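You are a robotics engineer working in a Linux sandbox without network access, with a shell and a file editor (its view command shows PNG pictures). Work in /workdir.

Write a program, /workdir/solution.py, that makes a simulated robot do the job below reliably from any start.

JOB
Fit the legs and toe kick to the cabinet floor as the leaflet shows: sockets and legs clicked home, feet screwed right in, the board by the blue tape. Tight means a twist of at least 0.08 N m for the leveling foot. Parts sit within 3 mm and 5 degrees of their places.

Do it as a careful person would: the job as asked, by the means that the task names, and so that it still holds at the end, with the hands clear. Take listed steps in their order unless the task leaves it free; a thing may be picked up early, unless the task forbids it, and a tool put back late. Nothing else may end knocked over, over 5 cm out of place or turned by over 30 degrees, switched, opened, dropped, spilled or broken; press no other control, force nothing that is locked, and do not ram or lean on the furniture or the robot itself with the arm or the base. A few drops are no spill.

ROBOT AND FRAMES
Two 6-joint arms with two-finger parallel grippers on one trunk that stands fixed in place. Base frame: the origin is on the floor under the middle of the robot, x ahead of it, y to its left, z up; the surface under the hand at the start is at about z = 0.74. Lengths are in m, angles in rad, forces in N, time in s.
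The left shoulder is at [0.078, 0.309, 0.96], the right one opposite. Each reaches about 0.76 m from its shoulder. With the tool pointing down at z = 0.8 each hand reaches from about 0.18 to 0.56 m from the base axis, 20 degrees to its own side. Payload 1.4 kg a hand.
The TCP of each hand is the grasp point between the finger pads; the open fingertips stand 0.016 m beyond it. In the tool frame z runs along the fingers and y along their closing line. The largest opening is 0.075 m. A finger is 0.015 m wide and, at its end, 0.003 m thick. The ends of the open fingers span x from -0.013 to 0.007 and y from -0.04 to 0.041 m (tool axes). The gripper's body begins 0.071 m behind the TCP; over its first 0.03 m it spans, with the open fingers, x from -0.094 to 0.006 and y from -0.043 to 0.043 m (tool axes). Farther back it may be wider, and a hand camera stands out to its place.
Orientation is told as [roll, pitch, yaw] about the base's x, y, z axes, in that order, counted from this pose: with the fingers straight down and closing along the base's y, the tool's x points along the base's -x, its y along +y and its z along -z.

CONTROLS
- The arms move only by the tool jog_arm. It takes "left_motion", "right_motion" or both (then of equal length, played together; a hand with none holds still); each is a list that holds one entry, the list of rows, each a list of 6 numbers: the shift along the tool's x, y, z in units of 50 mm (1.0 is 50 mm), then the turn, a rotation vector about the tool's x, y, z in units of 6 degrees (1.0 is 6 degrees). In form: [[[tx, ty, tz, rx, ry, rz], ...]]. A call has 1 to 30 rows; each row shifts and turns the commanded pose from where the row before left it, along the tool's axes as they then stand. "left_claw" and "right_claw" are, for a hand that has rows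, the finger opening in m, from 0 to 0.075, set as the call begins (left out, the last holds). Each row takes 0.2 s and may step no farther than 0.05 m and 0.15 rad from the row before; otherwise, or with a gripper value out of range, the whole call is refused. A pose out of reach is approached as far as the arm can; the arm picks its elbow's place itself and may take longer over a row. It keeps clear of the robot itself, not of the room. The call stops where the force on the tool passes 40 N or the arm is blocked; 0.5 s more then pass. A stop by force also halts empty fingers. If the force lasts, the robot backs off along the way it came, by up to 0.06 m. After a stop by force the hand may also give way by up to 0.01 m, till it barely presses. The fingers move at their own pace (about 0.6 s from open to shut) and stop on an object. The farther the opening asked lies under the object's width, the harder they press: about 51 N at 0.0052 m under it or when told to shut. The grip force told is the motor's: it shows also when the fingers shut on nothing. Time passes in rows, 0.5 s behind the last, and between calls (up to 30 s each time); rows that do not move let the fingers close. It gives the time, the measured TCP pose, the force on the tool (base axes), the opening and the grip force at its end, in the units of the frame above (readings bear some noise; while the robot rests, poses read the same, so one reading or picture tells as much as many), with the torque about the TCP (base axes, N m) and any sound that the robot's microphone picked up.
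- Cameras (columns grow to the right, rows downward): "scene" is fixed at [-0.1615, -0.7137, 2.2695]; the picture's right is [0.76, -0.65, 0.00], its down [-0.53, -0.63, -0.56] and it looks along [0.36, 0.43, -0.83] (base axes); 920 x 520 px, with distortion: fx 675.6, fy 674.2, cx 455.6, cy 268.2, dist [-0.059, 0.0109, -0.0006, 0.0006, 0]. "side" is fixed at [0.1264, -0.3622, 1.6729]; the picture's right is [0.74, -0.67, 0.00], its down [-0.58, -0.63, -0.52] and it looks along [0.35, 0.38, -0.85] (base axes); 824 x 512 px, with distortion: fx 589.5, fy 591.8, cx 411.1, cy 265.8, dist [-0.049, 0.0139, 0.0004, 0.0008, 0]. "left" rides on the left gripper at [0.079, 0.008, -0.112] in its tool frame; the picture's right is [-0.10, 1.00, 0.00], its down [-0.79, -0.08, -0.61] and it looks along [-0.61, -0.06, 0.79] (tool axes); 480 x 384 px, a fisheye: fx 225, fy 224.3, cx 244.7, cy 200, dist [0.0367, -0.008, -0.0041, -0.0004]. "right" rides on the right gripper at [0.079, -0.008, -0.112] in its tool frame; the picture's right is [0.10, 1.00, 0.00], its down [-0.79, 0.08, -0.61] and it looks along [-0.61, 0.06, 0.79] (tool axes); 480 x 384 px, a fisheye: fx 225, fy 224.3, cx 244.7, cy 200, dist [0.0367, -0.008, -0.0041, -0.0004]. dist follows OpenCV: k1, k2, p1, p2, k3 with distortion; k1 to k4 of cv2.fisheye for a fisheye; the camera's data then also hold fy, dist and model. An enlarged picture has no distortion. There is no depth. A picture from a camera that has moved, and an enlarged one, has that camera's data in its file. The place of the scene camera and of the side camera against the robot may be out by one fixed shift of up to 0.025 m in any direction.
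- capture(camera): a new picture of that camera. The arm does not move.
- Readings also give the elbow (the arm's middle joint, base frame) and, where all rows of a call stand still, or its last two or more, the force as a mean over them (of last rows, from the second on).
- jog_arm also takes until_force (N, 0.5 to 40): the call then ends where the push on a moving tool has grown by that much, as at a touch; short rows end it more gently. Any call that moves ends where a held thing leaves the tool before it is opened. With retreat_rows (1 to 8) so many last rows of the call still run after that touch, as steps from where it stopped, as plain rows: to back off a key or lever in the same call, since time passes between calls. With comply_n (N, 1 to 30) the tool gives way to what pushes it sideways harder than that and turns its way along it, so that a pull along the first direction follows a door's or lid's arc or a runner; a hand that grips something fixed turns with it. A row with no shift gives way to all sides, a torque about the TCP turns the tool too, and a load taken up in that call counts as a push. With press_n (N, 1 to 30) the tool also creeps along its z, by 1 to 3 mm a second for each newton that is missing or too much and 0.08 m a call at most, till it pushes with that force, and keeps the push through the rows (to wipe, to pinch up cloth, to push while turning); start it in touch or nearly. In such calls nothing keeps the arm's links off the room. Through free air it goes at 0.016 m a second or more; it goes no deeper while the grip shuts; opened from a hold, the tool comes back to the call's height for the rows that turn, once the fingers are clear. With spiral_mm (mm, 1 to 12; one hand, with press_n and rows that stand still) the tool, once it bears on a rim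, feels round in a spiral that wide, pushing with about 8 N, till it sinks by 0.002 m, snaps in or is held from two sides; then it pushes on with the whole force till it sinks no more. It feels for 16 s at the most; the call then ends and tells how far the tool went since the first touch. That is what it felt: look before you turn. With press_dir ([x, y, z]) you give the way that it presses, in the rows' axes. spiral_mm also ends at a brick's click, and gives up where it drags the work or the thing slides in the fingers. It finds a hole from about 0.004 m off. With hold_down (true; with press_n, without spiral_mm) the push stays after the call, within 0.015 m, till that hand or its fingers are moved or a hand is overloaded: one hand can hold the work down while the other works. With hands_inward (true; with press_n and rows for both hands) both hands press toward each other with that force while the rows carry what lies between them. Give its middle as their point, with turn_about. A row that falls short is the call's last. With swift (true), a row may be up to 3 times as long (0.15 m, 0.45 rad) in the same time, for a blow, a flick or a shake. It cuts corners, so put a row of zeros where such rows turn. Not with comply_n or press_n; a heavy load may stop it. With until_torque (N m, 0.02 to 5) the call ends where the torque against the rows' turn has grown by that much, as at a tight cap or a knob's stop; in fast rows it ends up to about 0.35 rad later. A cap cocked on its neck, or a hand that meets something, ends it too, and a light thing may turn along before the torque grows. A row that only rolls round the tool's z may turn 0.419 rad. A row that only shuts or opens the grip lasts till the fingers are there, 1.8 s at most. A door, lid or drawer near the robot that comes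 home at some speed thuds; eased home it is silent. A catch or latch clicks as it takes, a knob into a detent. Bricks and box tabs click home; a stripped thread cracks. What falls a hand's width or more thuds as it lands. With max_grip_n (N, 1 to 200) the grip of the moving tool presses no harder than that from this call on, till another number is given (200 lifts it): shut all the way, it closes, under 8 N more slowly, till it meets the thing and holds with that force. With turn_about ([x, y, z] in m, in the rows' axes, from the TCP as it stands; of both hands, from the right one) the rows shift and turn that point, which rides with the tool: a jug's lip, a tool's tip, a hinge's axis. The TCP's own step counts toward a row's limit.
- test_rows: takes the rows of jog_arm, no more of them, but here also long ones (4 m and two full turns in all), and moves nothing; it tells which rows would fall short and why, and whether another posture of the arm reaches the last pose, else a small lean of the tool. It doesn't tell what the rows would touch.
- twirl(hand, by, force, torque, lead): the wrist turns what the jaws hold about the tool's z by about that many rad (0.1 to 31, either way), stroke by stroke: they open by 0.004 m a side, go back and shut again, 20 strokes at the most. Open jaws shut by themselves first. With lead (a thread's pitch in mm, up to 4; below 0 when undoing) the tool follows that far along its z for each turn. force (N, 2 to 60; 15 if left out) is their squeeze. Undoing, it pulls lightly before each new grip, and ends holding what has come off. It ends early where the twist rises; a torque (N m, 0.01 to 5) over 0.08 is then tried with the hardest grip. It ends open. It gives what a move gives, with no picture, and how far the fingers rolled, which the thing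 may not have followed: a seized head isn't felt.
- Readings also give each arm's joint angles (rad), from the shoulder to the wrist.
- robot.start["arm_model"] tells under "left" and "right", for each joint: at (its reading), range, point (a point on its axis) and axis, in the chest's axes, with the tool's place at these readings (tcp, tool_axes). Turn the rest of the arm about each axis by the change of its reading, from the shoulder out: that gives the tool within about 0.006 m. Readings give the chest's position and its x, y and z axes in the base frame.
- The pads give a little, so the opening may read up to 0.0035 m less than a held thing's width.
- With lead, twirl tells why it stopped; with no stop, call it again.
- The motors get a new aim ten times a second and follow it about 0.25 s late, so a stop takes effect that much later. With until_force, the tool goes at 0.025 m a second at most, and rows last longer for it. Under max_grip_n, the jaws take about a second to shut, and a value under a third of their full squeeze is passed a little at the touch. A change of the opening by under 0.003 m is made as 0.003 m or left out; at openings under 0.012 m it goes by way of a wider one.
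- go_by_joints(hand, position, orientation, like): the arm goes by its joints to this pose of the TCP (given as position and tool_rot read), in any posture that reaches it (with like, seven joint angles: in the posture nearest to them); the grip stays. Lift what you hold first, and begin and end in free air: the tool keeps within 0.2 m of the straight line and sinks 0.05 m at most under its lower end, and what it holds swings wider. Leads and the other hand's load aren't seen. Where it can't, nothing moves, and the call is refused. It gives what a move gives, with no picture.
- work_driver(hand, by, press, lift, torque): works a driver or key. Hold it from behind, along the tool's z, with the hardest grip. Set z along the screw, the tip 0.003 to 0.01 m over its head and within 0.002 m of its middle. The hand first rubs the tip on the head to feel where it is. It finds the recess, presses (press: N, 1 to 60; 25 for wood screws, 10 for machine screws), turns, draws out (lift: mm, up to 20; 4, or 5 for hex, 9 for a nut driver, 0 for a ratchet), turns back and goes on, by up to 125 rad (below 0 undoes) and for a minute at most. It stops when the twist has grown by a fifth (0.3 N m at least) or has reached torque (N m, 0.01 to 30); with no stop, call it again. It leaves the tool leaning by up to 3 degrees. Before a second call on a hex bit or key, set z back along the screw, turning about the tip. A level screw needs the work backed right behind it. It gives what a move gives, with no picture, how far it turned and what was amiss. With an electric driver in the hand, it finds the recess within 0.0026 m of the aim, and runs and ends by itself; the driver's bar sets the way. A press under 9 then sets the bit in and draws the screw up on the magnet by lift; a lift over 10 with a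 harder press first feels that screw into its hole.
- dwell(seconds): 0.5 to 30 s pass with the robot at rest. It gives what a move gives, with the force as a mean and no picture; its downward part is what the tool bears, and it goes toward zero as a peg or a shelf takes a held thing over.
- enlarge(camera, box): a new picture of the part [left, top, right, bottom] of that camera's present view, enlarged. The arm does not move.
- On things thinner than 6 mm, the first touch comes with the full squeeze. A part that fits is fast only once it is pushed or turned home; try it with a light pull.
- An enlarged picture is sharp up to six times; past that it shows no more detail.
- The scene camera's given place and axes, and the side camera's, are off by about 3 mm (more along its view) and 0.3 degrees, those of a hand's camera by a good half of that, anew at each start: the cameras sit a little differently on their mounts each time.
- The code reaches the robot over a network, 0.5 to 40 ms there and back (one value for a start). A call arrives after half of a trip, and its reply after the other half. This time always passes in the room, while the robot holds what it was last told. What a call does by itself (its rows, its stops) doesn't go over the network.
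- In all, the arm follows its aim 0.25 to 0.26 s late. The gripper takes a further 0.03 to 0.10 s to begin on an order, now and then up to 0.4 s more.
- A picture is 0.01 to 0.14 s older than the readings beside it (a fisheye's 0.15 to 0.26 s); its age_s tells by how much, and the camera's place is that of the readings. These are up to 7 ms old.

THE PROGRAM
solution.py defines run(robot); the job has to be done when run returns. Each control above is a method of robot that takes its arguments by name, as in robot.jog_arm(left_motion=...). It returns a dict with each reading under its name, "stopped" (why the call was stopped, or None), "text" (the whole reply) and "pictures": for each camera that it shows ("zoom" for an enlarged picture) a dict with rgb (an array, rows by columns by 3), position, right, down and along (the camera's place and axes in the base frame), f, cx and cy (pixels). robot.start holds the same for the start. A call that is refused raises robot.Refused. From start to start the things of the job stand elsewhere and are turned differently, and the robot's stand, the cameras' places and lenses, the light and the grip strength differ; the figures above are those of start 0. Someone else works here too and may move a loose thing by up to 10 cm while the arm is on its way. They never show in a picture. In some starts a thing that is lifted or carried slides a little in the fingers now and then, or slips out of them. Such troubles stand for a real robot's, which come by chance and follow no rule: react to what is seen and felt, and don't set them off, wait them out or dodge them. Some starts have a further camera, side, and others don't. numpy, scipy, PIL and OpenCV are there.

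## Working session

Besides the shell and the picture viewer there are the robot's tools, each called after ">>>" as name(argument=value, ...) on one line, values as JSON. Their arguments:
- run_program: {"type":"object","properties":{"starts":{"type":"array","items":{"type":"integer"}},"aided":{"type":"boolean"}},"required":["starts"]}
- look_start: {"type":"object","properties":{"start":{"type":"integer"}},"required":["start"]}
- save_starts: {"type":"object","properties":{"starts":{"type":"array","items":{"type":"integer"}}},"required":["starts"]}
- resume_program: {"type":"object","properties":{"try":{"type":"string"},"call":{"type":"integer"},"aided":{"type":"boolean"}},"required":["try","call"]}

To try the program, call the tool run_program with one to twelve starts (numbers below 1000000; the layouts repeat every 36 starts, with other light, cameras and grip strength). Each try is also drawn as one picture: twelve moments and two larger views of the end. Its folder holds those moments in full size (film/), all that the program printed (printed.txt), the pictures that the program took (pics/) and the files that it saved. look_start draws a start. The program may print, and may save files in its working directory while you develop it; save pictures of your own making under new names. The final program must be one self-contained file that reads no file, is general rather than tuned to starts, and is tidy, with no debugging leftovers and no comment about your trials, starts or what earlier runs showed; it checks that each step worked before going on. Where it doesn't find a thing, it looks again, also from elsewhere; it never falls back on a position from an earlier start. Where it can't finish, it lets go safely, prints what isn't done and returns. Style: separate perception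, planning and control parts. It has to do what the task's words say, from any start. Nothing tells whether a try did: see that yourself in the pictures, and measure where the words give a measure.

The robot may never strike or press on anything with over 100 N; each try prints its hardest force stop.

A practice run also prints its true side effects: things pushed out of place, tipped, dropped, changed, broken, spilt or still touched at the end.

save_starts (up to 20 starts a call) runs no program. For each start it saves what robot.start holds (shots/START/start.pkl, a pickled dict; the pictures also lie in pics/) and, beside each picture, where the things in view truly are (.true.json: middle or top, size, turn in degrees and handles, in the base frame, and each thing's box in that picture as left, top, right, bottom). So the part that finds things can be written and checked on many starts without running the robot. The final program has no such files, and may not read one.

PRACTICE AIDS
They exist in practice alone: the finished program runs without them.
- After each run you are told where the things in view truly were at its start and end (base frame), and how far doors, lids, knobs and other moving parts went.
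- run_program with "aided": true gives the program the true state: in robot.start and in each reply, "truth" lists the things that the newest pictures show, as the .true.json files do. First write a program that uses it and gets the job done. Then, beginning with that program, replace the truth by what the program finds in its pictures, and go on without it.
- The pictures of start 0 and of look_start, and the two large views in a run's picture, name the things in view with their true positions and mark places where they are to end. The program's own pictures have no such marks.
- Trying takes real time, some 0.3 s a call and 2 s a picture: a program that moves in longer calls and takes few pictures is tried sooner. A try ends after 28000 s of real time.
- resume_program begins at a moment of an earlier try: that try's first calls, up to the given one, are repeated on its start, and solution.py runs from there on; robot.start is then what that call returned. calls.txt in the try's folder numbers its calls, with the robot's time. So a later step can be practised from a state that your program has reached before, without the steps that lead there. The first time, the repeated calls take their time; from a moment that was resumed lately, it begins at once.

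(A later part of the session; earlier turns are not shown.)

```bash
cd /workdir; cat src/b_see.py
```

```text
# ======================================================================================
# Perception
# ======================================================================================


def picture_pose(picture):
    """The pose of a picture's camera, as the robot reads it."""
    pose = shift(*picture["position"])
    pose[:3, :3] = Rotation.from_matrix(np.c_[picture["right"], picture["down"], picture["along"]]).as_matrix()
    return pose


class View:
    """A picture from a hand camera; mount is the camera's pose in the tool frame."""

    def __init__(self, picture, linkage, mount, opening):
        self.linkage, self.mount = linkage, mount
        self.joints = linkage.backward(picture_pose(picture) @ inverse(mount))
        self.rgb = np.asarray(picture["rgb"], np.float32)
        self.log = np.log(self.rgb + 10)
        self.focal = np.array([picture["f"], picture.get("fy") or picture["f"]])
        self.centre = np.array([picture["cx"], picture["cy"]])
        self.fisheye = picture["dist"] if picture.get("model") == "fisheye" else None
        self.size = np.array(self.rgb.shape[1::-1])
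        self.update_pose()
        self.open = self._open_pixels(opening)

    def update_pose(self):
        self.pose = self.linkage.camera_pose(self.joints, self.mount)

    @property
    def eye(self):
        return place_of(self.pose)

    def _bent(self, angle):
        return angle * np.polyval([*self.fisheye[::-1], 1.0], angle ** 2)

    def pixels_of(self, local):
        if self.fisheye is None:
            return self.centre + self.focal * local[..., :2] / np.maximum(local[..., 2:], 1e-3)
        off_axis = np.hypot(local[..., 0], local[..., 1]) + 1e-12
        angle = np.minimum(np.arctan2(off_axis, local[..., 2]), 1.5)
        return self.centre + self.focal * local[..., :2] * (self._bent(angle) / off_axis)[..., None]

    def project(self, points):
        return self.pixels_of((points - self.eye) @ self.pose[:3, :3])

    def on_plane(self, pixels, height):
        """Where the rays of these pixels meet a level plane."""
        flat = (np.asarray(pixels, float) - self.centre) / self.focal
        if self.fisheye is not None:
            angles = np.linspace(0, 1.5, 150)
            flat = unit(flat) * np.tan(np.interp(np.linalg.norm(flat, axis=-1, keepdims=True), self._bent(angles), angles))
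        rays = np.concatenate([flat, np.ones_like(flat[..., :1])], -1) @ self.pose[:3, :3].T
        return self.eye + rays * (height - self.eye[2]) / np.minimum(rays[..., 2:], -1e-3)

    def scale(self, point):
        """Pixels per metre at a point."""
        return self.focal[0] / np.linalg.norm(point - self.eye)

    def fill(self, mask, pixels, value):
        hull = cv2.convexHull(np.clip(pixels, -4000, 4000).round().astype(np.int32))
        cv2.fillConvexPoly(mask, hull, value)

    def _open_pixels(self, opening):
        """Mask of the pixels that show neither the robot's hand nor the rim of the lens."""
        mask = np.zeros(self.rgb.shape[:2], np.uint8)
        mask[3:-3, 3:-3] = 1
        if self.fisheye is not None:
            mask &= cv2.circle(np.zeros_like(mask), tuple(int(c) for c in self.centre), int(1.1 * self.focal[0]), 1, -1)
        bodies = [HAND_BODY.corners()]
        for side, outline in itertools.product((-1, 1), (FINGER[:4], FINGER[2:6], FINGER[4:])):
            x, z, thickness = outline.T
            bodies.append(np.vstack([np.c_[x, side * (opening / 2 + out), z] for out in (0 * x, thickness)]))
        for corners in bodies:
            padded = (corners[:, None] + 2.5 * MM * np.vstack([np.eye(3), -np.eye(3)])).reshape(-1, 3)
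            spans = (corners[:, None] + corners[None]).reshape(-1, 3) / 2
            self.fill(mask, self.pixels_of(apply(inverse(self.mount), np.vstack([padded, spans]))), 0)
        return mask.astype(np.float32)

    def meets(self, points, thing, margin):
        """The multiple of the way to each point at which the sight meets a thing, swollen by the margin."""
        rays, entries = points - self.eye, np.full(len(points), np.inf)
        near = np.linalg.norm(np.cross(unit(rays), thing.middle - self.eye), axis=1) < thing.shape.radius + 2 * margin
        if near.any():
            entries[near] = thing.shape.entry(apply(inverse(thing.pose), self.eye), rays[near] @ thing.pose[:3, :3], -margin)
        return entries

    def shows(self, points, others=(), tints=np.zeros((1, 3))):
        """Which points are in the picture, not hidden by the hand or the others, and not seen against like tints."""
        seen = sample(self.open, self.project(points)) > 0.5
        for thing in others:
            alike = (unit(tints) @ unit(thing.shape.tints).T).max(1).min() > 0.85
            seen &= self.meets(points, thing, 1 * MM) > (9.0 if alike else 0.985)
        return seen


def sample(image, pixels):
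    """Image values at an array of pixel places; zero outside the image."""
    if pixels.size == 0:
        return np.zeros(pixels.shape[:-1] + image.shape[2:])
    grid = pixels.reshape(-1, pixels.shape[-2] if pixels.ndim > 1 else 1, 2).astype(np.float32)
    return cv2.remap(image, grid, None, cv2.INTER_LINEAR).reshape(pixels.shape[:-1] + image.shape[2:])


class Outline:
    """The edges of a shape that a view should show, and how they move in it when the shape moves."""

    def __init__(self, view, shape, pose, others=()):
        eye = apply(inverse(pose), view.eye)
        edges = np.vstack([shape.edges] + [self._flanks(solid, eye, shape.spacing) for solid in shape.solids if solid.round])
        rays = edges[:, :3] - eye
        if shape.flat:
            side = edges[:, 2] * (np.cross(edges[:, 3:], UP) * rays).sum(1) * view.focal[0] / (rays ** 2).sum(1)
            seen = (edges[:, 2] == 0) | (side > 3)  # a lower edge shows where the side over it is some pixels wide
        else:
            seen = shape.entry(eye, rays, 0.3 * MM) > 1
        seen &= np.linalg.norm(np.cross(edges[:, 3:], unit(rays)), axis=1) > 0.2
        self.expected = np.count_nonzero(seen)
        seen &= view.shows(apply(pose, edges[:, :3]), others, shape.tints)
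        edges, rays = edges[seen], rays[seen]
        across = np.cross(edges[:, 3:], UP) if shape.flat else unit(np.cross(edges[:, 3:], rays))
        if shape.flat:
            self.border = np.ones(len(edges), bool)
        else:
            ahead, behind = (np.isfinite(shape.entry(eye, rays + side * 1.2 * MM * across)) for side in (1, -1))
            self.border = ahead != behind
            across[ahead & ~behind] *= -1
        self.view, self.shape = view, shape
        self.points, self.tangents, self.across = edges[:, :3], edges[:, 3:], across
        self.move_to(pose)

    @staticmethod
    def _flanks(solid, eye, spacing):
        """The two lines along which the sight grazes a cylinder."""
        radius, (bottom, top) = solid.half[0] / MM, (solid.middle[2] + np.array([-1, 1]) * solid.half[2]) / MM
        spread = np.arccos(min(1.0, solid.half[0] / (np.hypot(*eye[:2]) + 1e-9)))
        feet = [radius * np.array([np.cos(a), np.sin(a)]) for a in np.arctan2(eye[1], eye[0]) + np.array([-spread, spread])]
        return np.vstack([line((*foot, bottom), (*foot, top), spacing) for foot in feet])[:None if spread > 0.2 else 0]

    def move_to(self, pose):
        """Project the edges anew; flow tells how their pixels follow a twist about the shape's middle."""
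        points, rotation = apply(pose, self.points), pose[:3, :3]
        self.pixels = self.view.project(points)
        slope = np.stack([self.view.project(points + 1e-5 * axis) - self.pixels for axis in np.eye(3)], -1) / 1e-5
        tangents = unit(np.einsum("nij,nj->ni", slope, self.tangents @ rotation.T))
        self.normals = tangents[:, ::-1] * [1, -1]
        self.normals *= np.sign(np.einsum("ni,nij,nj->n", self.normals, slope, self.across @ rotation.T))[:, None]
        levers = points - apply(pose, self.shape.middle)
        self.flow = np.concatenate([slope, np.cross(levers[:, None], slope)], -1)
        self.normal_flow = np.einsum("ni,nij->nj", self.normals, self.flow)
        self.scale = self.view.scale(apply(pose, self.shape.middle))

    @cached_property
    def tinted(self):
        return self.view.log @ self.shape.tints.T

    def contrasts(self, twists):
        """The mean contrast along the border after each twist, taken over a width that suits their spread."""
        used, view = np.flatnonzero(self.border), self.view
        used = used[::1 + len(used) // 160]
        reaches = np.maximum(np.array([1.3, self.shape.spacing * (4.8 if self.shape.flat else 1.6)]) * MM * self.scale, [1.5, 2.0])
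        reach = np.clip(0.7 * np.sqrt(np.mean((twists @ self.normal_flow[used].T) ** 2)), *reaches)
        image = np.atleast_3d(cv2.blur(self.tinted, (2 * int(0.7 * reach) + 1,) * 2))
        pixels = self.pixels[used] + (twists @ self.flow[used].reshape(-1, 6).T).reshape(len(twists), -1, 2)
        inner, outer = pixels - reach * self.normals[used], pixels + reach * self.normals[used]
        contrast = np.tanh(1.3 * (sample(image, inner) - sample(image, outer)).max(-1))
        return (contrast * sample(view.open, inner) * sample(view.open, outer)).mean(1)


def outlines_in(looks, shape, pose):
    """A shape's outline in each view that shows enough of it. Looks are views, each with the things that may hide it there."""
    outlines = (Outline(view, shape, pose, others) for view, others in looks.items())
    return [outline for outline in outlines if np.count_nonzero(outline.border) >= 10]


@dataclass
class Sighting:
    pose: np.ndarray
    covariance: np.ndarray
    match: float  # share of the edges in view, or of the border alone, that the picture bears out
    detail: float  # that share of all those edges
    in_view: float  # share of the edges that nothing hides

    def good(self, match=0.55, in_view=0.25):
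        return self.match >= match and self.in_view >= in_view


def doubt(millimetres, degrees, frame=np.eye(4)):
    """Covariance of a twist from its standard deviations along and about a frame's axes."""
    axes = np.kron(np.eye(2), frame[:3, :3])
    sizes = np.r_[np.broadcast_to(millimetres, 3) * MM, np.broadcast_to(degrees, 3) * DEG]
    return axes @ np.diag(sizes ** 2) @ axes.T


def search(looks, shape, pose, covariance, rounds=7, count=500):
    """Coarse pose: draw poses round the guess and close in on those whose border has the most contrast."""
    outlines, random = outlines_in(looks, shape, pose), np.random.default_rng(0)
    information, spread, total, best = inverse(covariance), 2.0 * covariance, np.zeros(6), 0.0
    for _ in range(rounds if outlines else 0):
        twists = random.standard_normal((count, 6)) @ np.linalg.cholesky(spread).T
        twists[0] = 0
        scores = np.mean([outline.contrasts(twists) for outline in outlines], 0)
        order = np.argsort(0.004 * np.einsum("ni,ij,nj->n", twists + total, information, twists + total) - scores)
        elite = twists[order[:count // 16]]
        step, best = elite[:len(elite) // 3].mean(0), scores[order[0]]
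        spread = 1.3 * (elite - step).T @ (elite - step) / len(elite) + 0.04 * spread
        pose, total = moved(pose, step, apply(pose, shape.middle)), total + step
        for outline in outlines:
            outline.move_to(pose)
    return pose, float(best)


def find_edges(outline, reach):
    """Offset along each normal to the best edge within reach, and how clear that edge is."""
    steps = np.arange(-reach - 3, reach + 3.01, 0.5)
    colours = sample(outline.view.rgb, outline.pixels[:, None] + steps[:, None] * outline.normals[:, None]) + 10
    light = colours ** 1.6
    slope = np.linalg.norm(gaussian_filter1d(light, 1.6, axis=1, order=1), axis=2)
    change = gaussian_filter1d(np.log(colours), 1.6, axis=1, order=1) * 5
    contrast = np.where(outline.border[:, None], outline.shape.contrast(-change), 1.2 * np.linalg.norm(change, axis=2))
    peaks = np.zeros(slope.shape, bool)
    peaks[:, 1:-1] = (slope[:, 1:-1] >= slope[:, :-2]) & (slope[:, 1:-1] > slope[:, 2:])
    merit = peaks * (np.abs(steps) <= reach) * np.clip(contrast, 0, 0.8) * (1 - 0.5 * (steps / reach) ** 2)
    rows, best = np.arange(len(merit)), np.clip(merit.argmax(1), 1, len(steps) - 2)
    before, at, after = (slope[rows, best + k] for k in (-1, 0, 1))
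    offsets = steps[best] + 0.25 * np.clip((before - after) / np.minimum(before - 2 * at + after, -1e-6), -1, 1)
    return offsets, np.clip((merit[rows, best] - 0.08) / 0.2, 0, 1)


def refine(looks, shape, pose, guess, covariance):
    """Exact pose: fit the shape's edges to those of the pictures, starting near them."""
    information, centred = inverse(covariance), shift(*shape.middle)

    def edges(outline, width):
        """For each point: its offset from the picture's edge and its flow, both in grains; its clearness, its weight and its kind."""
        grain = max(0.6, shape.grain * outline.scale)
        offsets, clear = find_edges(outline, round(2 * width * grain) + 1)
        trust = clear * np.where(outline.border, 1, 0.6) / (1 + clear.sum() / (40 if shape.flat else 12))  # neighbouring points err alike
        return offsets / grain, outline.normal_flow / grain, clear, trust, outline.points[:, 2] == 0 if shape.flat else outline.border

    for width in (4.0, 2.5, 1.6, 1.0, 1.0):
        outlines = outlines_in(looks, shape, pose)
        if not outlines:
            return Sighting(guess, covariance, 0.0, 0.0, 0.0)
        offsets, flow, clear, trust, plain = map(np.concatenate, zip(*(edges(outline, width) for outline in outlines)))
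        strayed, twist = twist_between(guess @ centred, pose @ centred), np.zeros(6)
        for _ in range(4):
            weights = trust / (1 + ((offsets - flow @ twist) / width) ** 2) ** 2
            normal = flow.T @ (flow * weights[:, None]) + information
            twist = np.linalg.solve(normal, flow.T @ (weights * offsets) - information @ strayed)
        pose = moved(pose, twist, apply(pose, shape.middle))
    hits, expected = (np.abs(offsets - flow @ twist) < 1.6) & (clear > 0.4), sum(outline.expected for outline in outlines)
    return Sighting(pose, inverse(normal), max(hits[plain].sum() / max(plain.sum(), 1), hits.mean()), hits.mean(), len(hits) / expected)


def locate(looks, shape, guess, covariance):
    """Where a thing is that should be near the guess."""
    starts = [search(looks, shape, guess, covariance)[0], guess]
    sightings = [refine(looks, shape, starts[0], guess, covariance)]
    if sightings[0].detail < 0.97 if shape.flat else sightings[0].match < 0.85:
        starts[0] = search(looks, shape, guess, 2 * covariance, rounds=9, count=1200)[0]
        sightings += [refine(looks, shape, start, guess, covariance) for start in starts]
    return max(sightings, key=lambda sighting: (sighting.match + sighting.detail) * min(sighting.in_view, 0.5) ** 0.3)


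def locate_board(looks, guess, covariance):
    """Like locate; but since some of the board's long edges fit in many places, a middling fit is tried anew from round about."""
    best, random = locate(looks, BOARD, guess, covariance), np.random.default_rng(0)
    for twist in random.multivariate_normal(np.zeros(6), 2 * covariance, 6):
        if best.match < 0.85:
            start = search(looks, BOARD, moved(guess, twist, apply(guess, BOARD.middle)), covariance, rounds=9)[0]
            other = refine(looks, BOARD, start, guess, covariance)
            best = other if other.match > best.match + 0.05 else best
    return best


def carried(lever):
    """The matrix that takes a twist about one point to the same twist about a point that lies the lever away."""
    matrix = np.eye(6)
    matrix[:3, 3:] = np.cross(np.eye(3), lever).T
    return matrix


def pivot_doubt(lever, millimetres, degrees, frame=np.eye(4)):
    """Covariance of a thing's twist when it may shift, and turn about a pivot from which it lies the lever away."""
    return carried(lever) @ doubt(millimetres, degrees, frame) @ carried(lever).T


def camera_doubt(view, point, millimetres, degrees):
    """Covariance of a thing's seeming twist about a point, when the camera's own pose is in doubt."""
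    return pivot_doubt(point - view.eye, millimetres, degrees)


def from_above(view, image, xs, ys, height):
    """The image laid out on a level grid, and the mask of the cells that the view shows."""
    pixels = view.project(np.stack(np.broadcast_arrays(xs[None], ys[:, None], height), -1))
    return sample(image, pixels), sample(view.open, pixels)


def guess_panel(view, count=4):
    """The likeliest poses of a bright oblong with a blue strip on it."""
    cell = 6 * MM
    xs, ys = np.arange(-0.05, 0.95, cell), np.arange(-0.6, 0.8, cell)
    log, shown = from_above(view, view.log, xs, ys, PANEL_Z)
    bright, blue = log[..., 2], log[..., 2] - log[..., 0]
    bright = np.tanh(3 * (bright - np.percentile(bright[shown > 0], 95) + 0.4)) * shown
    blue = np.tanh(3 * np.maximum(blue - np.median(blue[bright > 0.5]) - 0.2, 0)) * shown
    grid = np.stack(np.meshgrid(*[np.arange(-48, 49) * cell] * 2, [0.0]), -1)[:, :, 0]
    found = []
    for yaw in np.arange(0, 360, 4) * DEG:
        x, y, _ = np.moveaxis(apply(turn("z", -yaw), grid), -1, 0) / MM
        outside = np.maximum(np.abs(x) - 205, np.abs(y) - 135)
        strip = (np.abs(x) < 100) & (np.abs(y - 86) < 16)
        inner, outer = (outside < 0) & (outside > -36), (outside > 0) & (outside < 36)
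        score = (cv2.filter2D(bright.astype(np.float32), -1, (inner / inner.sum() - outer / outer.sum()).astype(np.float32))
                 + cv2.filter2D(blue.astype(np.float32), -1, (strip / strip.sum()).astype(np.float32)))
        row, column = np.unravel_index(score.argmax(), score.shape)
        found.append((score.max(), shift(xs[column], ys[row], PANEL_Z) @ turn("z", yaw)))
    return [pose for _, pose in sorted(found, key=lambda item: -item[0])[:3 * count:3]]


def blobs(view, shape, middle, span, known):
    """Places within span of the middle where something of a shape's colour stands out, the clearest first."""
    cell, height = 4 * MM, TABLE_Z + 22 * MM
    xs, ys = (np.arange(centre - span, centre + span, cell) for centre in middle[:2])
    cells = np.stack(np.broadcast_arrays(xs[None], ys[:, None], height), -1).reshape(-1, 3)
    tinted, weight = from_above(view, view.log @ shape.tints.mean(0), xs, ys, height)
    for thing in known:
        weight *= np.isinf(view.meets(cells, thing, 4 * MM)).reshape(weight.shape)

    def mean(size):
        return cv2.GaussianBlur(tinted * weight, (0, 0), size / cell) / (cv2.GaussianBlur(weight, (0, 0), size / cell) + 0.05)

    response = (mean(13 * MM) - mean(45 * MM)) * cv2.GaussianBlur(weight, (0, 0), 8 * MM / cell)
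    rows, columns = np.nonzero((response > 0.2) & (response == cv2.dilate(response, np.ones((9, 9)))))
    order = np.argsort(-response[rows, columns])
    return [np.array([xs[column], ys[row], height]) for row, column in zip(rows[order], columns[order])]


def identify(view, shapes, spot, support, others, least=0.62):
    """Which of the shapes rests near the spot, and how; None if none of them matches that well."""
    found, aim_doubt = [], camera_doubt(view, spot, 3, 0.6)
    for shape, rest in [(shape, rest) for shape in shapes for rest in shape.rests]:
        tilt = lean_of(rest)
        count = 1 if shape.round and abs(np.sin(tilt)) < 0.1 else 8
        guesses = [shape.resting(spot, support, rest, k * (1 if shape is LEG else 2) * np.pi / count) for k in range(count)]
        doubts = [aim_doubt + doubt((spread, spread, 1), (1.5, 1.5, 18)) for spread in ((12, 4) if count == 1 else (12,))]
        trials = [(*search({view: others}, shape, guess, unsure, count=300 + 600 // count), guess)
                  for guess, unsure in itertools.product(guesses, doubts)]
        for pose, score, guess in sorted(trials, key=lambda trial: -trial[1])[:2]:
            if score > 0.3:
                guess = moved(guess, twist_between(guess, pose) * [1, 1, 0, 0, 0, 1])
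                sighting = refine({view: others}, shape, pose, guess, aim_doubt + doubt((6, 6, 1), (2, 2, 10)))
                likely = 0.15 * (tilt == 0 and shape.round) - 0.1 * (tilt > 3)
                if sighting.match > 0.5 and has_colour(view, shape, sighting.pose, others):
                    found.append((sighting.match + 0.5 * sighting.detail + likely, sighting, shape))
    _, sighting, shape = max(found, key=lambda item: item[0], default=(0, None, None))
    return Thing(shape, sighting.pose, shape is not LEG) if found and sighting.good(max(least, 1.42 - sighting.in_view), 0.55) else None


def identify_askew(view, shapes, spot, support, others):
    """The like for a part that leans on something, in any attitude at all."""
    found, aim_doubt = [], camera_doubt(view, spot, 3, 0.6)
    for shape in shapes:
        guesses = [shape.resting(spot, support, turn("y", tilt * DEG) @ turn("z", spin * DEG), yaw * DEG)
                   for tilt in range(15, 180, 30) for yaw in np.linspace(0, 360, 3 + int(9 * np.sin(tilt * DEG)), endpoint=False)
                   for spin in range(0, 360, 360 if shape.round else 45)]
        trials = [search({view: others}, shape, guess, aim_doubt + doubt((10, 10, 3), 12), count=250) for guess in guesses]
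        for pose, _ in sorted(trials, key=lambda trial: -trial[1])[:12]:
            sighting = locate({view: others}, shape, pose, doubt(4, 8))
            if sighting.good(0.75, 0.6) and has_colour(view, shape, sighting.pose, others):
                found.append((sighting.match + sighting.detail, Thing(shape, sighting.pose, shape is not LEG)))
    return max(found, key=lambda item: item[0], default=(0, None))[1]


def has_colour(view, shape, pose, others):
    """Whether the inside of a shape's outline has that shape's colour, nearly all the way round."""
    outline = Outline(view, shape, pose, others)
    if np.count_nonzero(outline.border) < 10:
        return False
    pixels, across = outline.pixels[outline.border], outline.normals[outline.border] * 2 * MM * view.scale(place_of(pose))
    change = sample(view.log, pixels - across) - sample(view.log, pixels + across)
    least, usual = np.percentile(shape.contrast(change), [25, 50])
    brighter, on_wood = np.median(change.mean(1)), np.median(change[:, 2] - change[:, 0]) > 0.15
    if shape is FOOT:
        return least > (0.45 if on_wood else 0.25) and usual < 3 and (-0.3 if on_wood else -0.75) < brighter < 0.6
    return least > 0.28 and usual > 0.45 and (shape is CLIP or brighter < -0.22)


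def tell_ends(view, leg, others):
    """Settle which way round a leg is, if the view shows whether one of its ends is open."""
    upper = apply(inverse(leg.pose), view.eye)[2] > 40 * MM
    end = (leg.pose if upper else leg.pose @ LEG_FLIPPED) @ shift(0, 0, 80 * MM)
    bore = apply(end, np.vstack([circle(radius, 0, 12)[:, :3] for radius in (3, 6, 8.5)]))
    rim = apply(end, circle(13.3, 0, 24)[:, :3])
    if unit(view.eye - place_of(end)) @ end[:3, 2] > 0.25 and view.shows(np.vstack([bore, rim]), others).mean() > 0.9:
        grey = view.log.mean(2)
        depth = np.median(sample(grey, view.project(rim))) - np.percentile(sample(grey, view.project(bore)), 30)
        if depth > 0.3 or abs(depth) < 0.12:
            leg.pose = leg.pose if upper == (depth > 0.3) else leg.pose @ LEG_FLIPPED
            leg.ends_known = True


def find_channel(view, home, others):
    """The pose of a fitted clip that may be turned any way from its home; None if its channel is hidden."""
    look, trials = {view: [*others, Thing(CLIP_RING, home)]}, []

    def unsure(pose):
        return pivot_doubt(pose[:3, :3] @ CLIP_CHANNEL.middle, 1.0, (0.3, 0.3, 8))

    for guess in home @ turn("z", np.arange(0, 360, 20) * DEG):
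        pose, score = search(look, CLIP_CHANNEL, guess, unsure(guess), rounds=5, count=160)
        trials.append(((score - 0.3) * np.count_nonzero(Outline(view, CLIP_CHANNEL, pose, look[view]).border), pose))
    likely = [home] + [pose for _, pose in sorted(trials, key=lambda trial: -trial[0])[:3]]
    best = max((refine(look, CLIP_CHANNEL, pose, pose, unsure(pose)) for pose in likely),
               key=lambda sighting: (sighting.match + sighting.detail) * min(sighting.in_view, 0.5) ** 0.3)
    if not best.good(0.45, 0.3):
        return None
    guess = home @ turn("z", yaw_of(inverse(home) @ best.pose))
    whole = locate({view: others}, FITTED_CLIP, guess, pivot_doubt(guess[:3, :3] @ CLIP.middle, (1.2, 1.2, 0.6), (0.3, 0.3, 4)))
    return whole.pose if whole.good(0.5, 0.05) else guess


def calibrate(panel_pose, looks):
    """Fit the arms' errors and the panel's pose to (view, sighting of the panel) pairs; returns that pose."""
    linkages = list(dict.fromkeys(view.linkage for view, _ in looks))
    seen = []
    for view, sighting in looks:
        lever = carried(place_of(sighting.pose) - place_of(view.linkage.true_pose(view.joints)))
        play = lever @ view.linkage.jacobian(view.joints) * 0.15 * DEG
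        weight = inverse(np.linalg.cholesky(sighting.covariance + play @ play.T + doubt(0.5, 0.05)))
        seen.append((view, inverse(view.pose) @ sighting.pose, weight))

    def panel_at(values):
        return shift(values[0], values[1], 0) @ level(panel_pose, PANEL_Z) @ turn("z", values[2])

    def misses(values):
        for linkage, errors in zip(linkages, values[3:].reshape(len(linkages), -1)):
            linkage.errors = errors * Linkage.ERROR_SIZE
        usual = [place_of(linkage.true_pose(Linkage.USUAL) - linkage.forward(Linkage.USUAL)) / (5 * MM) for linkage in linkages]
        return np.concatenate([values[3:]] + usual + [
            weight @ twist_between(panel_at(values), view.linkage.camera_pose(view.joints, view.mount) @ local)
            for view, local, weight in seen])

    start = np.concatenate([np.zeros(3)] + [linkage.errors / Linkage.ERROR_SIZE for linkage in linkages])
    best = least_squares(misses, start, loss="cauchy", f_scale=3.0, x_scale="jac", max_nfev=25).x
    misses(best)
    for (view, sighting), (_, local, _) in zip(looks, seen):
        view.update_pose()
        sighting.pose = view.pose @ local
    return panel_at(best)


def find_strips(panel, sockets, feet):
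    """The poses of the two strips beside the panel: one along the line that most sockets stand on, the other under some feet."""
    spots = [apply(inverse(panel.pose), thing.middle)[:2] for thing in sockets if lean_of(thing.pose) < 0.1]
    most, strips = 0, []
    for first, second in itertools.permutations([spot for spot in spots if abs(spot[0]) < 0.3], 2):
        along = unit(second - first)
        votes = sum(abs((spot - first) @ [along[1], -along[0]]) < 4 * MM for spot in spots)
        if along[1] > np.cos(9 * DEG) and votes > most:
            middle = first + along * (25 * MM - first[1])
            strip = level(panel.pose @ shift(*middle) @ turn("z", -np.arcsin(along[0])), TABLE_Z)
            spans = [span for foot in feet if abs((span := apply(inverse(strip), foot.middle)[0]) - STRIP_SPAN) < 9 * MM]
            most, strips = votes, [strip, strip @ shift(np.mean([STRIP_SPAN, *spans, *spans]))]
    return strips
```

```bash
cd /workdir; cat ed.py; echo ------; cat ld.py; echo ------; cat mock.py; echo ------; cat dev_main.py; echo -----; cat dev_1.py; cat dv.sh
```

```text
import re
def sub(p,a,b,n=1):
    p='/workdir/src/'+p if '.' in p and not p.startswith('dev') else '/workdir/'+p
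    s=open(p).read();assert s.count(a)>=1,('missing',a[:60]);assert n==0 or s.count(a)==n,('count',s.count(a),a[:60]);open(p,'w').write(s.replace(a,b))
def method(p,name,new):
    """replace a def (method or function) by new text"""
    p='/workdir/src/'+p;L=open(p).read().split('\n')
    idx=[i for i,l in enumerate(L) if re.match(r'\s*def %s\('%name,l)];assert len(idx)==1,(name,idx)
    i=idx[0];ind=len(L[i])-len(L[i].lstrip());j=i+1
    while j<len(L) and (not L[j].strip() or len(L[j])-len(L[j].lstrip())>ind): j+=1
    while not L[j-1].strip(): j-=1
    while L[i-1].strip().startswith('@'): i-=1
    if not new.strip(): j+=1
    L[i:j]=new.strip('\n').split('\n') if new.strip() else [];open(p,'w').write('\n'.join(L))
------
# offline state loader: job=load('063_start191',1271)
import sys,os,types,pickle
os.environ['OMP_NUM_THREADS']='1'
from w0 import *
import sol
def unflat(o,seen):
    if isinstance(o,list): return [unflat(v,seen) for v in o]
    if not isinstance(o,tuple): return o
    if o[0]=='SHAPE': return SHAPES[o[1]]
    if o[0]=='DICT': return {unflat(k,seen):unflat(v,seen) for k,v in o[1]}
    if o[0]=='TUP': return tuple(unflat(v,seen) for v in o[1])
    if o[2] not in seen: seen[o[2]]=getattr(sol,o[1])(**{k:unflat(v,seen) for k,v in o[3].items()})
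    return seen[o[2]]
START=pickle.load(open('/workdir/shots/0/start.pkl','rb'))
class Fk:
    Refused=KeyError;start=START
    def capture(s,camera): return {'pictures':START['pictures']}
def load(r,n):
    S=pickle.load(open(rundir(r)+'/states.pkl','rb'));n=max(k for k in S if k<=n)
    st=unflat(pickle.loads(S[n]),{});job=Job(Fk());job.world.__dict__.update(st['world'])
    for a,d in zip(job.arms,st['arms']):
        a.linkage.errors=d['linkage']
        for k in d:
            if k not in('robot','linkage','lens'): setattr(a,k,d[k])
    return job
def calls(r): return pickle.load(open(rundir(r)+'/calls.pkl','rb'))
def rows_of(c):
    k,side,aim,kw,rep,who=c;p=aim;out=[]
    for row in np.array(kw[side+'_motion'][0]):
        st=np.eye(4);st[:3,3]=row[:3]*.05;st[:3,:3]=Rotation.from_rotvec(row[3:]*6*DEG).as_matrix();p=p@st;out.append(p)
    return np.array(out)
def setarm(job,c):
    a=[a for a in job.arms if a.side==c[1]][0];a.note(c[4]);a.aim=a.read_pose;return a
------
# kinematic mock: python mock.py "[layouts]" [verbose]
import sys,os,types,pickle,time
os.environ['OMP_NUM_THREADS']='1'
from lib_truth import truth
src=open('/workdir/sol.py').read()
M=types.ModuleType('m');sys.modules['m']=M;exec(compile(src,'sol.py','exec'),M.__dict__)
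from m import *
np.set_printoptions(precision=3,suppress=True,linewidth=200)
SH={'leg socket':SOCKET,'cabinet leg':LEG,'leveling foot':FOOT,'toe kick clip':CLIP,'toe kick board':BOARD}
START=pickle.load(open('/workdir/shots/0/start.pkl','rb'))
class Fake:
    Refused=KeyError
    def __init__(s):
        s.start=START;s.t=0;s.n=0;s.pics=0;s.arms={}
    def capture(s,camera): return {'pictures':START['pictures']}
    def jog_arm(s,**k):
        return {x:y for h in ('left','right') if h+'_motion' in k for x,y in s.one(h,k).items()}
    def one(s,h,k):
        a=s.arms[h];T=a.aim.copy();rows=k[h+'_motion'][0];assert len(rows)<=30
        for r in rows:
            assert np.linalg.norm(r[:3])<=1.0001 and np.linalg.norm(r[3:])*6*DEG<=.15
            S=shift(*np.array(r[:3])*.05);S[:3,:3]=Rotation.from_rotvec(np.array(r[3:])*6*DEG).as_matrix();T=T@S
        q=np.clip(a.linkage.backward(T),Linkage.LOW,Linkage.HIGH);T=a.linkage.forward(q);s.t+=.2*len(rows)+.5;s.n+=1
        return {h+'_position':T[:3,3],h+'_tool_rot':Rotation.from_matrix((T@FINGERS_DOWN)[:3,:3]).as_euler('xyz'),h+'_force':[0,0,0],h+'_wrist_torque':[0,0,0],h+'_width':(WID[0] if k.get(h+'_claw')==0 and 'max_grip_n' in k else k.get(h+'_claw',a.width)),'stopped':None}
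def view(s,point=None,radius=0):
    s.robot.pics+=1;v=type("V",(),dict(linkage=s.linkage,pose=s.linkage.camera_pose(s.joints,s.mount),eye=View.eye))();return v
Arm.view=view
def press(s,*a,**k): s.arm.clicks+=1
Plunge.press=press
_grip=Arm.grip
WID=[.04]
_pb=Fitter.take_board
def pb(s,m,g): WID[0]=.0119+.01*(m.thing.middle[0]>.61 and 'Bdraw' not in LINE);return _pb(s,m,g)
Fitter.take_board=pb
_sz=Fitter.seize
def sz(s,*a): WID[0]=.04;return _sz(s,*a)
Fitter.seize=sz
_glb=Scout.gauge_left_board;NG=[0]
def glb(s,a,b,all_round=False):
    _glb(s,a,b,all_round);return np.array([0,0,0,.2*(not any(x.startswith('Bsq') for x in LINE)),0,0])
Scout.gauge_left_board=glb
def grip(s,*a): _grip(s,*a);s.width=WID[0]
Arm.grip=grip;Arm.holds=lambda s,w:s.width==WID[0]
M.locate=lambda v,sh,g,c:Sighting(g.copy(),doubt(.2,.1),1,1,1)
M.refine=lambda v,sh,p,g,c:Sighting(g.copy(),doubt(.2,.1),1,1,1)
def ct(s,w,h): return wrap(2*DEG-max(0,s.world.turned[h]-1085*DEG))
Scout.clip_turn=ct
_h=Scout.height_of_fitted
def hf(s,arm,shape,hole,*a,**k):
    if shape is FOOT: s.world.fitted[shape,hole].pose=s.world.home(shape,hole)@shift(0,0,max(0,.009*(1-s.world.turned[hole]/(6*np.pi))))
    return _h(s,arm,shape,hole,*a,**k)
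Scout.height_of_fitted=hf
Crank.added_twist=property(lambda s:.2*(s.height==0 and len(s.twists)>28 or s.push==0 and s.height==0))
LOST=[]
_lose=World.lose
def lose(s,t): t.shape is BOARD or LOST.append(t);_lose(s,t)
Scout.find_board=lambda s,touched=0:s.world.at_hand(BOARD)[0]
_db=Fitter.draw_board
def db(s,*a): WID[0]=.012;return _db(s,*a)
Clamp.closure=0
Fitter.draw_board=db
World.lose=lose
def fm(s,*a,**k):
    s.world.loose+=LOST;LOST.clear();s.world.last_seen=None
Scout.find_missing=fm;Scout.look_into=lambda *a:None
LINE=[]
def note(cls,name,f):
    g=getattr(cls,name)
    def h(s,*a,**k):
        LINE.append(f(s,*a));return g(s,*a,**k)
    setattr(cls,name,h)
ang=lambda T:np.arccos(-T[2,2].clip(-1,1))/DEG
note(Fitter,'take',lambda s,m:m.thing.shape.name[0].upper()+m.arm.side[0]+('%.0f'%ang(m.grasp) if m.final else '%.0f'%ang(m.thing.pose@m.grasp)+('_' if m.goal[2,2]<.5 else '^')))
note(Fitter,'rake',lambda s,t,a,tool,d:'RAKE-%s%s%.0f/%.0f'%(t.shape.name,a.side[0],ang(tool),np.linalg.norm(d)/MM))
note(Fitter,'take_board',lambda s,m,g:'B%s x%.0f p%.0f sk%.0f ln%.0f'%(m.arm.side[0],m.grasp[0,3]/MM,ang(m.grasp),np.linalg.norm(rotation_vector(g@inverse(m.grasp)))/DEG,np.arccos(m.goal[2,2].clip(-1,1))/DEG))
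note(Fitter,'square_clips',lambda s,t:'Bsq'+''.join(a.side[0] for a,_ in t))
note(Fitter,'draw_board',lambda s,*a:'Bdraw')
note(Fitter,'pull_panel',lambda s,a,tool,d:'Pull%s%.0f/%.0f'%(a.side[0],ang(tool),np.linalg.norm(d)/MM))
Scout.check_panel=lambda s:None
_st=Planner.stroke
def st(s,f):
    a,g,sw=r=_st(s,f);LINE.append('(%s%.0f/%.0f)'%(a.side[0],ang(g),sw/DEG));return r
Planner.stroke=st
M.print=lambda *a:LINE.append('<<'+' '.join(map(str,a))+'>>')
def make(s,rng=None):
    r=Fake();job=Job(r);r.arms={a.side:a for a in job.arms};W=job.world;W.ground=TABLE_Z;T=truth(s)
    f=[t for t in T if t['name']=='cabinet floor'][0];W.panel=Thing(PANEL,shift(*f['centre'][:2],PANEL_Z)@turn('z',f['yaw']*DEG));W.panel_origin=place_of(W.panel.pose)
    for t in T:
        if t['name'] in SH:
            sh=SH[t['name']];tilt=min(sh.rests,key=lambda a:abs(lean_of(a)-t['tilt']*DEG));tilt=sh.rests[np.random.randint(1,4) if t['centre'][0]>.5 else 3] if sh is CLIP and os.environ.get('FLIP') else tilt;W.loose.append(Thing(sh,sh.resting(np.array(t['centre']),TABLE_Z,tilt,t['yaw']*DEG)))
            if sh is BOARD: W.fixtures.append(Thing(LEAFLET,W.loose[-1].pose@shift({5:-.08,34:-.08,0:.047,7:.09}.get(s,0),.06,0)@LEAFLET_LEAN))
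    W.fixtures+=[Thing(RACK,p) for p in find_strips(W.panel,W.at_hand(SOCKET),W.at_hand(FOOT))]
    if rng is not None:
        for a in job.arms: L=a.linkage;L.errors=rng.normal(size=17)*Linkage.ERROR_SIZE*.9;L.errors[8:11]=0;L.errors[8:11]=place_of(L.forward(L.USUAL)-L.true_pose(L.USUAL))
    return job
if __name__=='__main__':
  for s in eval(sys.argv[1]):
    t0=time.time();LINE.clear();job=make(s,np.random.default_rng(s+int(sys.argv[3])) if len(sys.argv)>3 else None);job.TRIES=3
    job.persist(job.make_room);job.work();job.persist(job.withdraw)
    L=LINE if len(sys.argv)>2 and sys.argv[2]=='1' else [x for x in LINE if x[0] in'<BP' or 'RAKE' in x]
    print(s,'fit',len(job.world.fitted),'n%d t%.0f'%(job.arms[0].robot.n,job.arms[0].robot.t),*L,'%.0fs'%(time.time()-t0),flush=True)
------

import io,functools,os
LOG=open('log.txt','w');G={}
def log(*a):
    s=G.get('spy');print('%4d %6.1f'%((s.n,s.clock) if s else (0,0)),*a,file=LOG,flush=True)
def mm(v): return '['+' '.join('%.1f'%x for x in np.ravel(v)/MM)+']'
def dg(v): return '['+' '.join('%.1f'%x for x in np.ravel(v)/DEG)+']'
def tw(a,b): t=twist_between(a,b);return mm(t[:3])+dg(t[3:])
def brief(x):
    if isinstance(x,Arm): return x.side
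    if isinstance(x,Shape): return x.name
    if isinstance(x,Thing): return '%s@%s/%.0f'%(x.shape.name,mm(x.middle),lean_of(x.pose)/DEG)
    if isinstance(x,Move): return '%s %s c%.1f lean%.0f al%.0f %s'%(x.arm.side,brief(x.thing),x.cost,np.arccos(-(x.thing.pose@x.grasp)[2,2].clip(-1,1))/DEG,np.arccos(-x.grasp[2,2].clip(-1,1))/DEG,'final' if x.final else 'stage'+mm(place_of(x.goal)))
    if isinstance(x,(str,int,bool)): return str(x)
    if isinstance(x,float): return '%.4f'%x
    return ''
def trace(cls,name,after=None,before=True):
    f=getattr(cls,name)
    @functools.wraps(f)
    def g(self,*a,**k):
        if before: log(name,*[b for b in map(brief,a) if b])
        r=f(self,*a,**k)
        if after:
            t=after(self,r,*a)
            if t: log('   ',name,'>',t)
        return r
    setattr(cls,name,g)
SHAPES={s.name:s for s in (FITTED_CLIP,CLIP_RING,CLIP_CHANNEL,PANEL,SOCKET,LEG,FOOT,CLIP,BOARD,LEAFLET,RACK,ROBOT_BEAM,HAND,LINK)}
class Pk(pickle.Pickler):
    def persistent_id(s,o):
        if isinstance(o,Shape): return o.name
        if isinstance(o,Spy): return 'spy'
        if isinstance(o,View) : return 'view'
class Up(pickle.Unpickler):
    def persistent_load(s,i): return G['spy'] if i=='spy' else None if i=='view' else SHAPES[i]
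    def find_class(s,m,n): return globals()[n] if n in globals() and m.split('.')[0] not in('numpy','builtins') else super().find_class(m,n)
def state(job):
    return dict(world=job.world.__dict__,arms=[{**a.__dict__,'linkage':a.linkage.errors} for a in job.arms])
def flat(o):
    if isinstance(o,(Thing,Load)):
        if id(o) not in flat.seen: flat.seen[id(o)]=('OBJ',type(o).__name__,id(o),{k:flat(v) for k,v in o.__dict__.items()})
        return flat.seen[id(o)]
    if isinstance(o,Shape): return ('SHAPE',o.name)
    if isinstance(o,(Spy,View)): return None
    if isinstance(o,dict): return ('DICT',[(flat(k),flat(v)) for k,v in o.items()])
    if isinstance(o,list): return [flat(v) for v in o]
    if isinstance(o,tuple): return ('TUP',[flat(v) for v in o])
    return o
def unflat(o,seen):
    if isinstance(o,list): return [unflat(v,seen) for v in o]
    if not isinstance(o,tuple): return o
    if o[0]=='SHAPE': return SHAPES[o[1]]
    if o[0]=='DICT': return {unflat(k,seen):unflat(v,seen) for k,v in o[1]}
    if o[0]=='TUP': return tuple(unflat(v,seen) for v in o[1])
    if o[2] not in seen: seen[o[2]]=globals()[o[1]](**{k:unflat(v,seen) for k,v in o[3].items()})
    return seen[o[2]]
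STATES={};CALLS=[]
def checkpoint(job,tag=''):
    flat.seen={};STATES[G['spy'].n]=pickle.dumps(flat(state(job)));pickle.dump(STATES,open('states.pkl','wb'));log('CHECKPOINT',tag)
def restore(job,folder,n):
    st=unflat(pickle.loads(pickle.load(open(folder+'/states.pkl','rb'))[n]),{})
    job.world.__dict__.update(st['world'])
    if job.world.panel_origin is None and job.world.panel:
        first=unflat(pickle.loads(sorted(pickle.load(open(folder+'/states.pkl','rb')).items())[0][1]),{});job.world.panel_origin=place_of(first['world']['panel'].pose)
    for a,d in zip(job.arms,st['arms']):
        a.linkage.errors=d['linkage']
        for k in d:
            if k not in('robot','linkage','lens'): setattr(a,k,d[k])
_cap=Spy.__getattr__
def _spy(s,name):
    g=_cap(s,name)
    def h(**k):
        r=g(**k)
        if name in('capture','enlarge'): s.cam=k['camera']
        elif r.get('stopped') or r.get('heard'): log('      !',str(r.get('stopped'))[15:75],'|',r.get('heard'),[r.get(h+'_force') for h in('left','right') if h+'_motion' in k] if r.get('heard') else '')
        if name=='jog_arm' and 'job' in G:
            a=[a for a in G['job'].arms if a.side+'_motion' in k][0];CALLS.append((s.n,a.side,a.aim,k,{x:y for x,y in r.items() if x.startswith(a.side) or x in('stopped','heard')},sys._getframe(4).f_code.co_name))
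        return r
    return h
Spy.__getattr__=_spy
def pic(): return '#%d'%(G['spy'].npic+G.get('pic0',0))
VIEWS=[]
_locate=locate
_vi=View.__init__
def _vinit(s,*a): _vi(s,*a);s.pic=G['spy'].npic+G.get('pic0',0) if 'spy' in G else 0
View.__init__=_vinit
def locate(looks,shape,guess,cov):
  s=_locate(looks,shape,guess,cov)
  if G.get('verbose'):
        log('      see',*['#%d'%v.pic for v in looks],shape.name,'m%.2f d%.2f v%.2f'%(s.match,s.detail,s.in_view),tw(guess@shift(*shape.middle),s.pose@shift(*shape.middle)))
        for view,others in looks.items(): VIEWS.append(dict(n=G['spy'].n,pic=view.pic,cam=view.pose.copy(),side='left' if view.linkage.sense<0 else 'right',errors=view.linkage.errors.copy(),mount=view.mount,width=[a.width for a in G['job'].arms if a.linkage is view.linkage][0],shape=shape.name,guess=guess.copy(),cov=cov,pose=s.pose.copy(),others=[(o.shape.name,o.pose.copy()) for o in others]))
  return s
_print=print
def print(*a,**k):
    if 'file' not in k: log('PRINT',*a)
    _print(*a,**k)
def tru(job,hole,names=('leveling foot','cabinet leg','leg socket','toe kick clip')):
    T=G['spy'].truth
    if not T: return ''
    T=T['things'] if isinstance(T,dict) else T
    f=[t for t in T if t['name']=='cabinet floor']
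    if f: G['tp']=f[0]
    f=G.get('tp')
    if not f: return ''
    P=shift(*f['centre'][:2],PANEL_Z)@turn('z',f['yaw']*DEG);out=[]
    for t in T:
        p=apply(inverse(P),np.array(t['centre']))/MM
        if hole is None:
            if t['name']=='toe kick board': out.append('board%s t%s y%.0f'%(mm(p*MM),t['tilt'],wrap((t['yaw']-f['yaw'])*DEG)/DEG))
        elif t['name'] in names and np.hypot(*(p[:2]-HOLES[hole]))<25:
            out.append('%s(%.0f %.0f %.0f t%s y%.0f)'%(t['name'].split()[-1],*(p[:2]-HOLES[hole]),p[2],t['tilt'],wrap((t['yaw']-f['yaw'])*DEG)/DEG))
    return ' T:'+' '.join(out)
def true_seat(arm):
    T=G['spy'].truth
    if not T or not arm.load: return ''
    T=T['things'] if isinstance(T,dict) else T
    th=arm.load.thing;c=[t for t in T if t['name'].split()[-1]==th.shape.name]
    if not c: return ''
    t=min(c,key=lambda t:np.linalg.norm(t['centre']-th.middle))
    return ' T%s t%s/%.0f'%(mm(t['centre']-th.middle),t['tilt'],lean_of(th.pose)/DEG)
def setup(robot):
    spy=G['spy']=Spy(robot);job=G['job']=Job(spy)
    for n in('take','press_again','set_down','rake','pull_panel','insert','screw','let_go','back_off','put_aside','take_board','insert_board','draw_board','square_clips','regrip_board','tighten_with_clip','straighten','lift_off'):
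        if hasattr(Fitter,n): trace(Fitter,n)
    trace(Fitter,'stroke',lambda s,r,c,hole,*a:'%.0f tw %.2f add %.2f'%(s.world.turned[hole]/DEG,c.twists[-1],c.added_twist),False)
    trace(Fitter,'foot_height',lambda s,r,arm,hole,*a:'h %.1f off%s'%(r/MM,mm(apply(inverse(s.world.home(FOOT,hole)),s.world.fitted[FOOT,hole].middle)[:2]))+tru(job,hole),False)
    trace(Fitter,'leave',None)
    trace(Scout,'height_of_fitted',lambda s,r,arm,shape,hole,*a:'' if shape is FOOT else 'h %s'%(r and round(r/MM,1))+tru(job,hole),False)
    trace(Arm,'unwind')
    trace(Crank,'miss',lambda s,r,*a:'@%.0f '%(s.angle/DEG)+mm(r[:3])+dg(r[3:]),False)
    trace(Crank,'swing',lambda s,r,*a:s.push and '@%.0f F%s T%s'%(s.angle/DEG,s.arm.force.round(0),s.arm.torque),False)
    def after_go(s,r,depth,force=0,*a):
        t='%.1f/%.0fN%s d %.1f off%s F%s T%s'%(depth/MM,force,' wig' if a else '',s.depth/MM,tw(shift(*s.depth*s.down)@s.start@shift(*s.point),s.arm.pose@shift(*s.point)),s.arm.force.round(0),s.arm.torque)
        if G.get('flex') and force>=10:
            v=s.arm.view();W=job.world;g=W.panel.pose;x=_locate({v:job.scout.in_the_way(s.arm)},PANEL,g,camera_doubt(v,place_of(g),5,1.5))
            true=g@inverse(x.pose)@s.arm.linkage.true_pose(s.arm.joints);t+=' cam'+tw(s.arm.pose,true)
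            G.setdefault('FLEX',[]).append((s.arm.side,s.arm.linkage.errors.copy(),s.arm.joints,true,s.arm.force,s.arm.torque,force,x.match,s.point));pickle.dump(G['FLEX'],open('flex.pkl','wb'))
        return t
    trace(Plunge,'go',after_go,False)
    trace(Fitter,'close_in',lambda s,r,arm,th,g,*a:tw(th.pose@g,arm.pose),False)
    trace(Scout,'gauge',lambda s,r,arm,hole,*a:tw(spun_like(r,arm.load.thing.pose) if arm.load.thing.shape.round else r,arm.load.thing.pose)+' rl%.1f'%(lean_of(r,s.world.panel.pose)/DEG)+tru(job,hole),False)
    f4=Scout.sight_load
    def sight_load(s,arm,margin,*a):
        old=arm.load.seat.copy();r=f4(s,arm,margin,*a);mid=shift(*arm.load.thing.shape.middle)
        if not r or np.abs(old-arm.load.seat).max()>1e-6: log('   seat',margin,r,tw(old@mid,arm.load.seat@mid),true_seat(arm))
        return r
    Scout.sight_load=sight_load
    trace(Scout,'check_panel',lambda s,r:mm(place_of(s.world.panel.pose))+'%.1f'%(yaw_of(s.world.panel.pose)/DEG),False)
    trace(Arm,'grip',lambda s,r,*a:'w %.1f'%(s.width/MM),False)
    for n in('find_missing','learn_ends','find_board','find_panel','check_panel'): trace(Scout,n,lambda s,r,*a:'',n!='learn_ends')
    f=Job.bring
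    def bring(self,shape,hole,*a):
        checkpoint(self,'%s %s'%(shape.name,hole));return f(self,shape,hole,*a)
    Job.bring=bring
    trace(Scout,'clip_turn',lambda s,r,w,hole:('None' if r is None else '%.1f'%(r/DEG))+' @%.0f'%(s.world.turned[hole]/DEG)+tru(job,hole,('toe kick clip','leveling foot')),False)
    trace(Scout,'post_watcher',lambda s,r,arm,p,*a:mm(apply(inverse(s.world.panel.pose),place_of(r.pose@r.mount))),False)
    trace(Scout,'gauge_left_board',lambda s,r,*a:('None' if r is None else mm(r[:3])+dg(r[3:]))+tru(job,None),False)
    trace(Clamp,'go',lambda s,r,*a:'%s %s'%(mm(s.state[:3]),[(mm(place_of(a.pose)-place_of(s.starts[a])),round(a.width/MM,1)) for a in s.inwards]),False)
    trace(Scout,'gauge_held_board',lambda s,r,arm,*w:tw(np.eye(4),inverse(r)@arm.load.thing.pose)+' F'+str(arm.force.round(0))+tru(job,None),False)
    def after_fb(s,r,*a):
        return tw(np.eye(4),inverse(s.world.panel.pose)@r.pose)+tru(job,None)
    trace(Scout,'find_board',after_fb,False)
    f3=Job.fit_board
    def fit_board(self,*a): checkpoint(job,'board');return f3(self,*a)
    Job.fit_board=fit_board
    f2=Fitter.screw
    def screw(self,*a): checkpoint(job,'screw');return f2(self,*a)
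    Fitter.screw=screw
    return job
def finish(job):
    checkpoint(job,'end');pickle.dump(VIEWS,open('views.pkl','wb'));pickle.dump(CALLS,open('calls.pkl','wb'))
    _print('t %.0f n %d fitted %d'%(G['spy'].clock,G['spy'].n,len(job.world.fitted)))
-----
@guarded
def run(robot):
    job=setup(robot)
    try:
        if job.persist(job.prepare):
            for t in job.world.loose: log(brief(t),t.ends_known)
            log('panel',mm(place_of(job.world.panel.pose)),'%.1f'%(yaw_of(job.world.panel.pose)/DEG))
            G['verbose']=1;checkpoint(job,'room')
            if job.persist(job.make_room): job.work()
        if not job.persist(job.withdraw): job.give_up()
        job.report()
    finally: finish(job)
#!/bin/bash
cd /workdir; ./mk.sh; cat sol.py dev_head.py dev_main.py $1 > solution.py; python -c "import solution"
```

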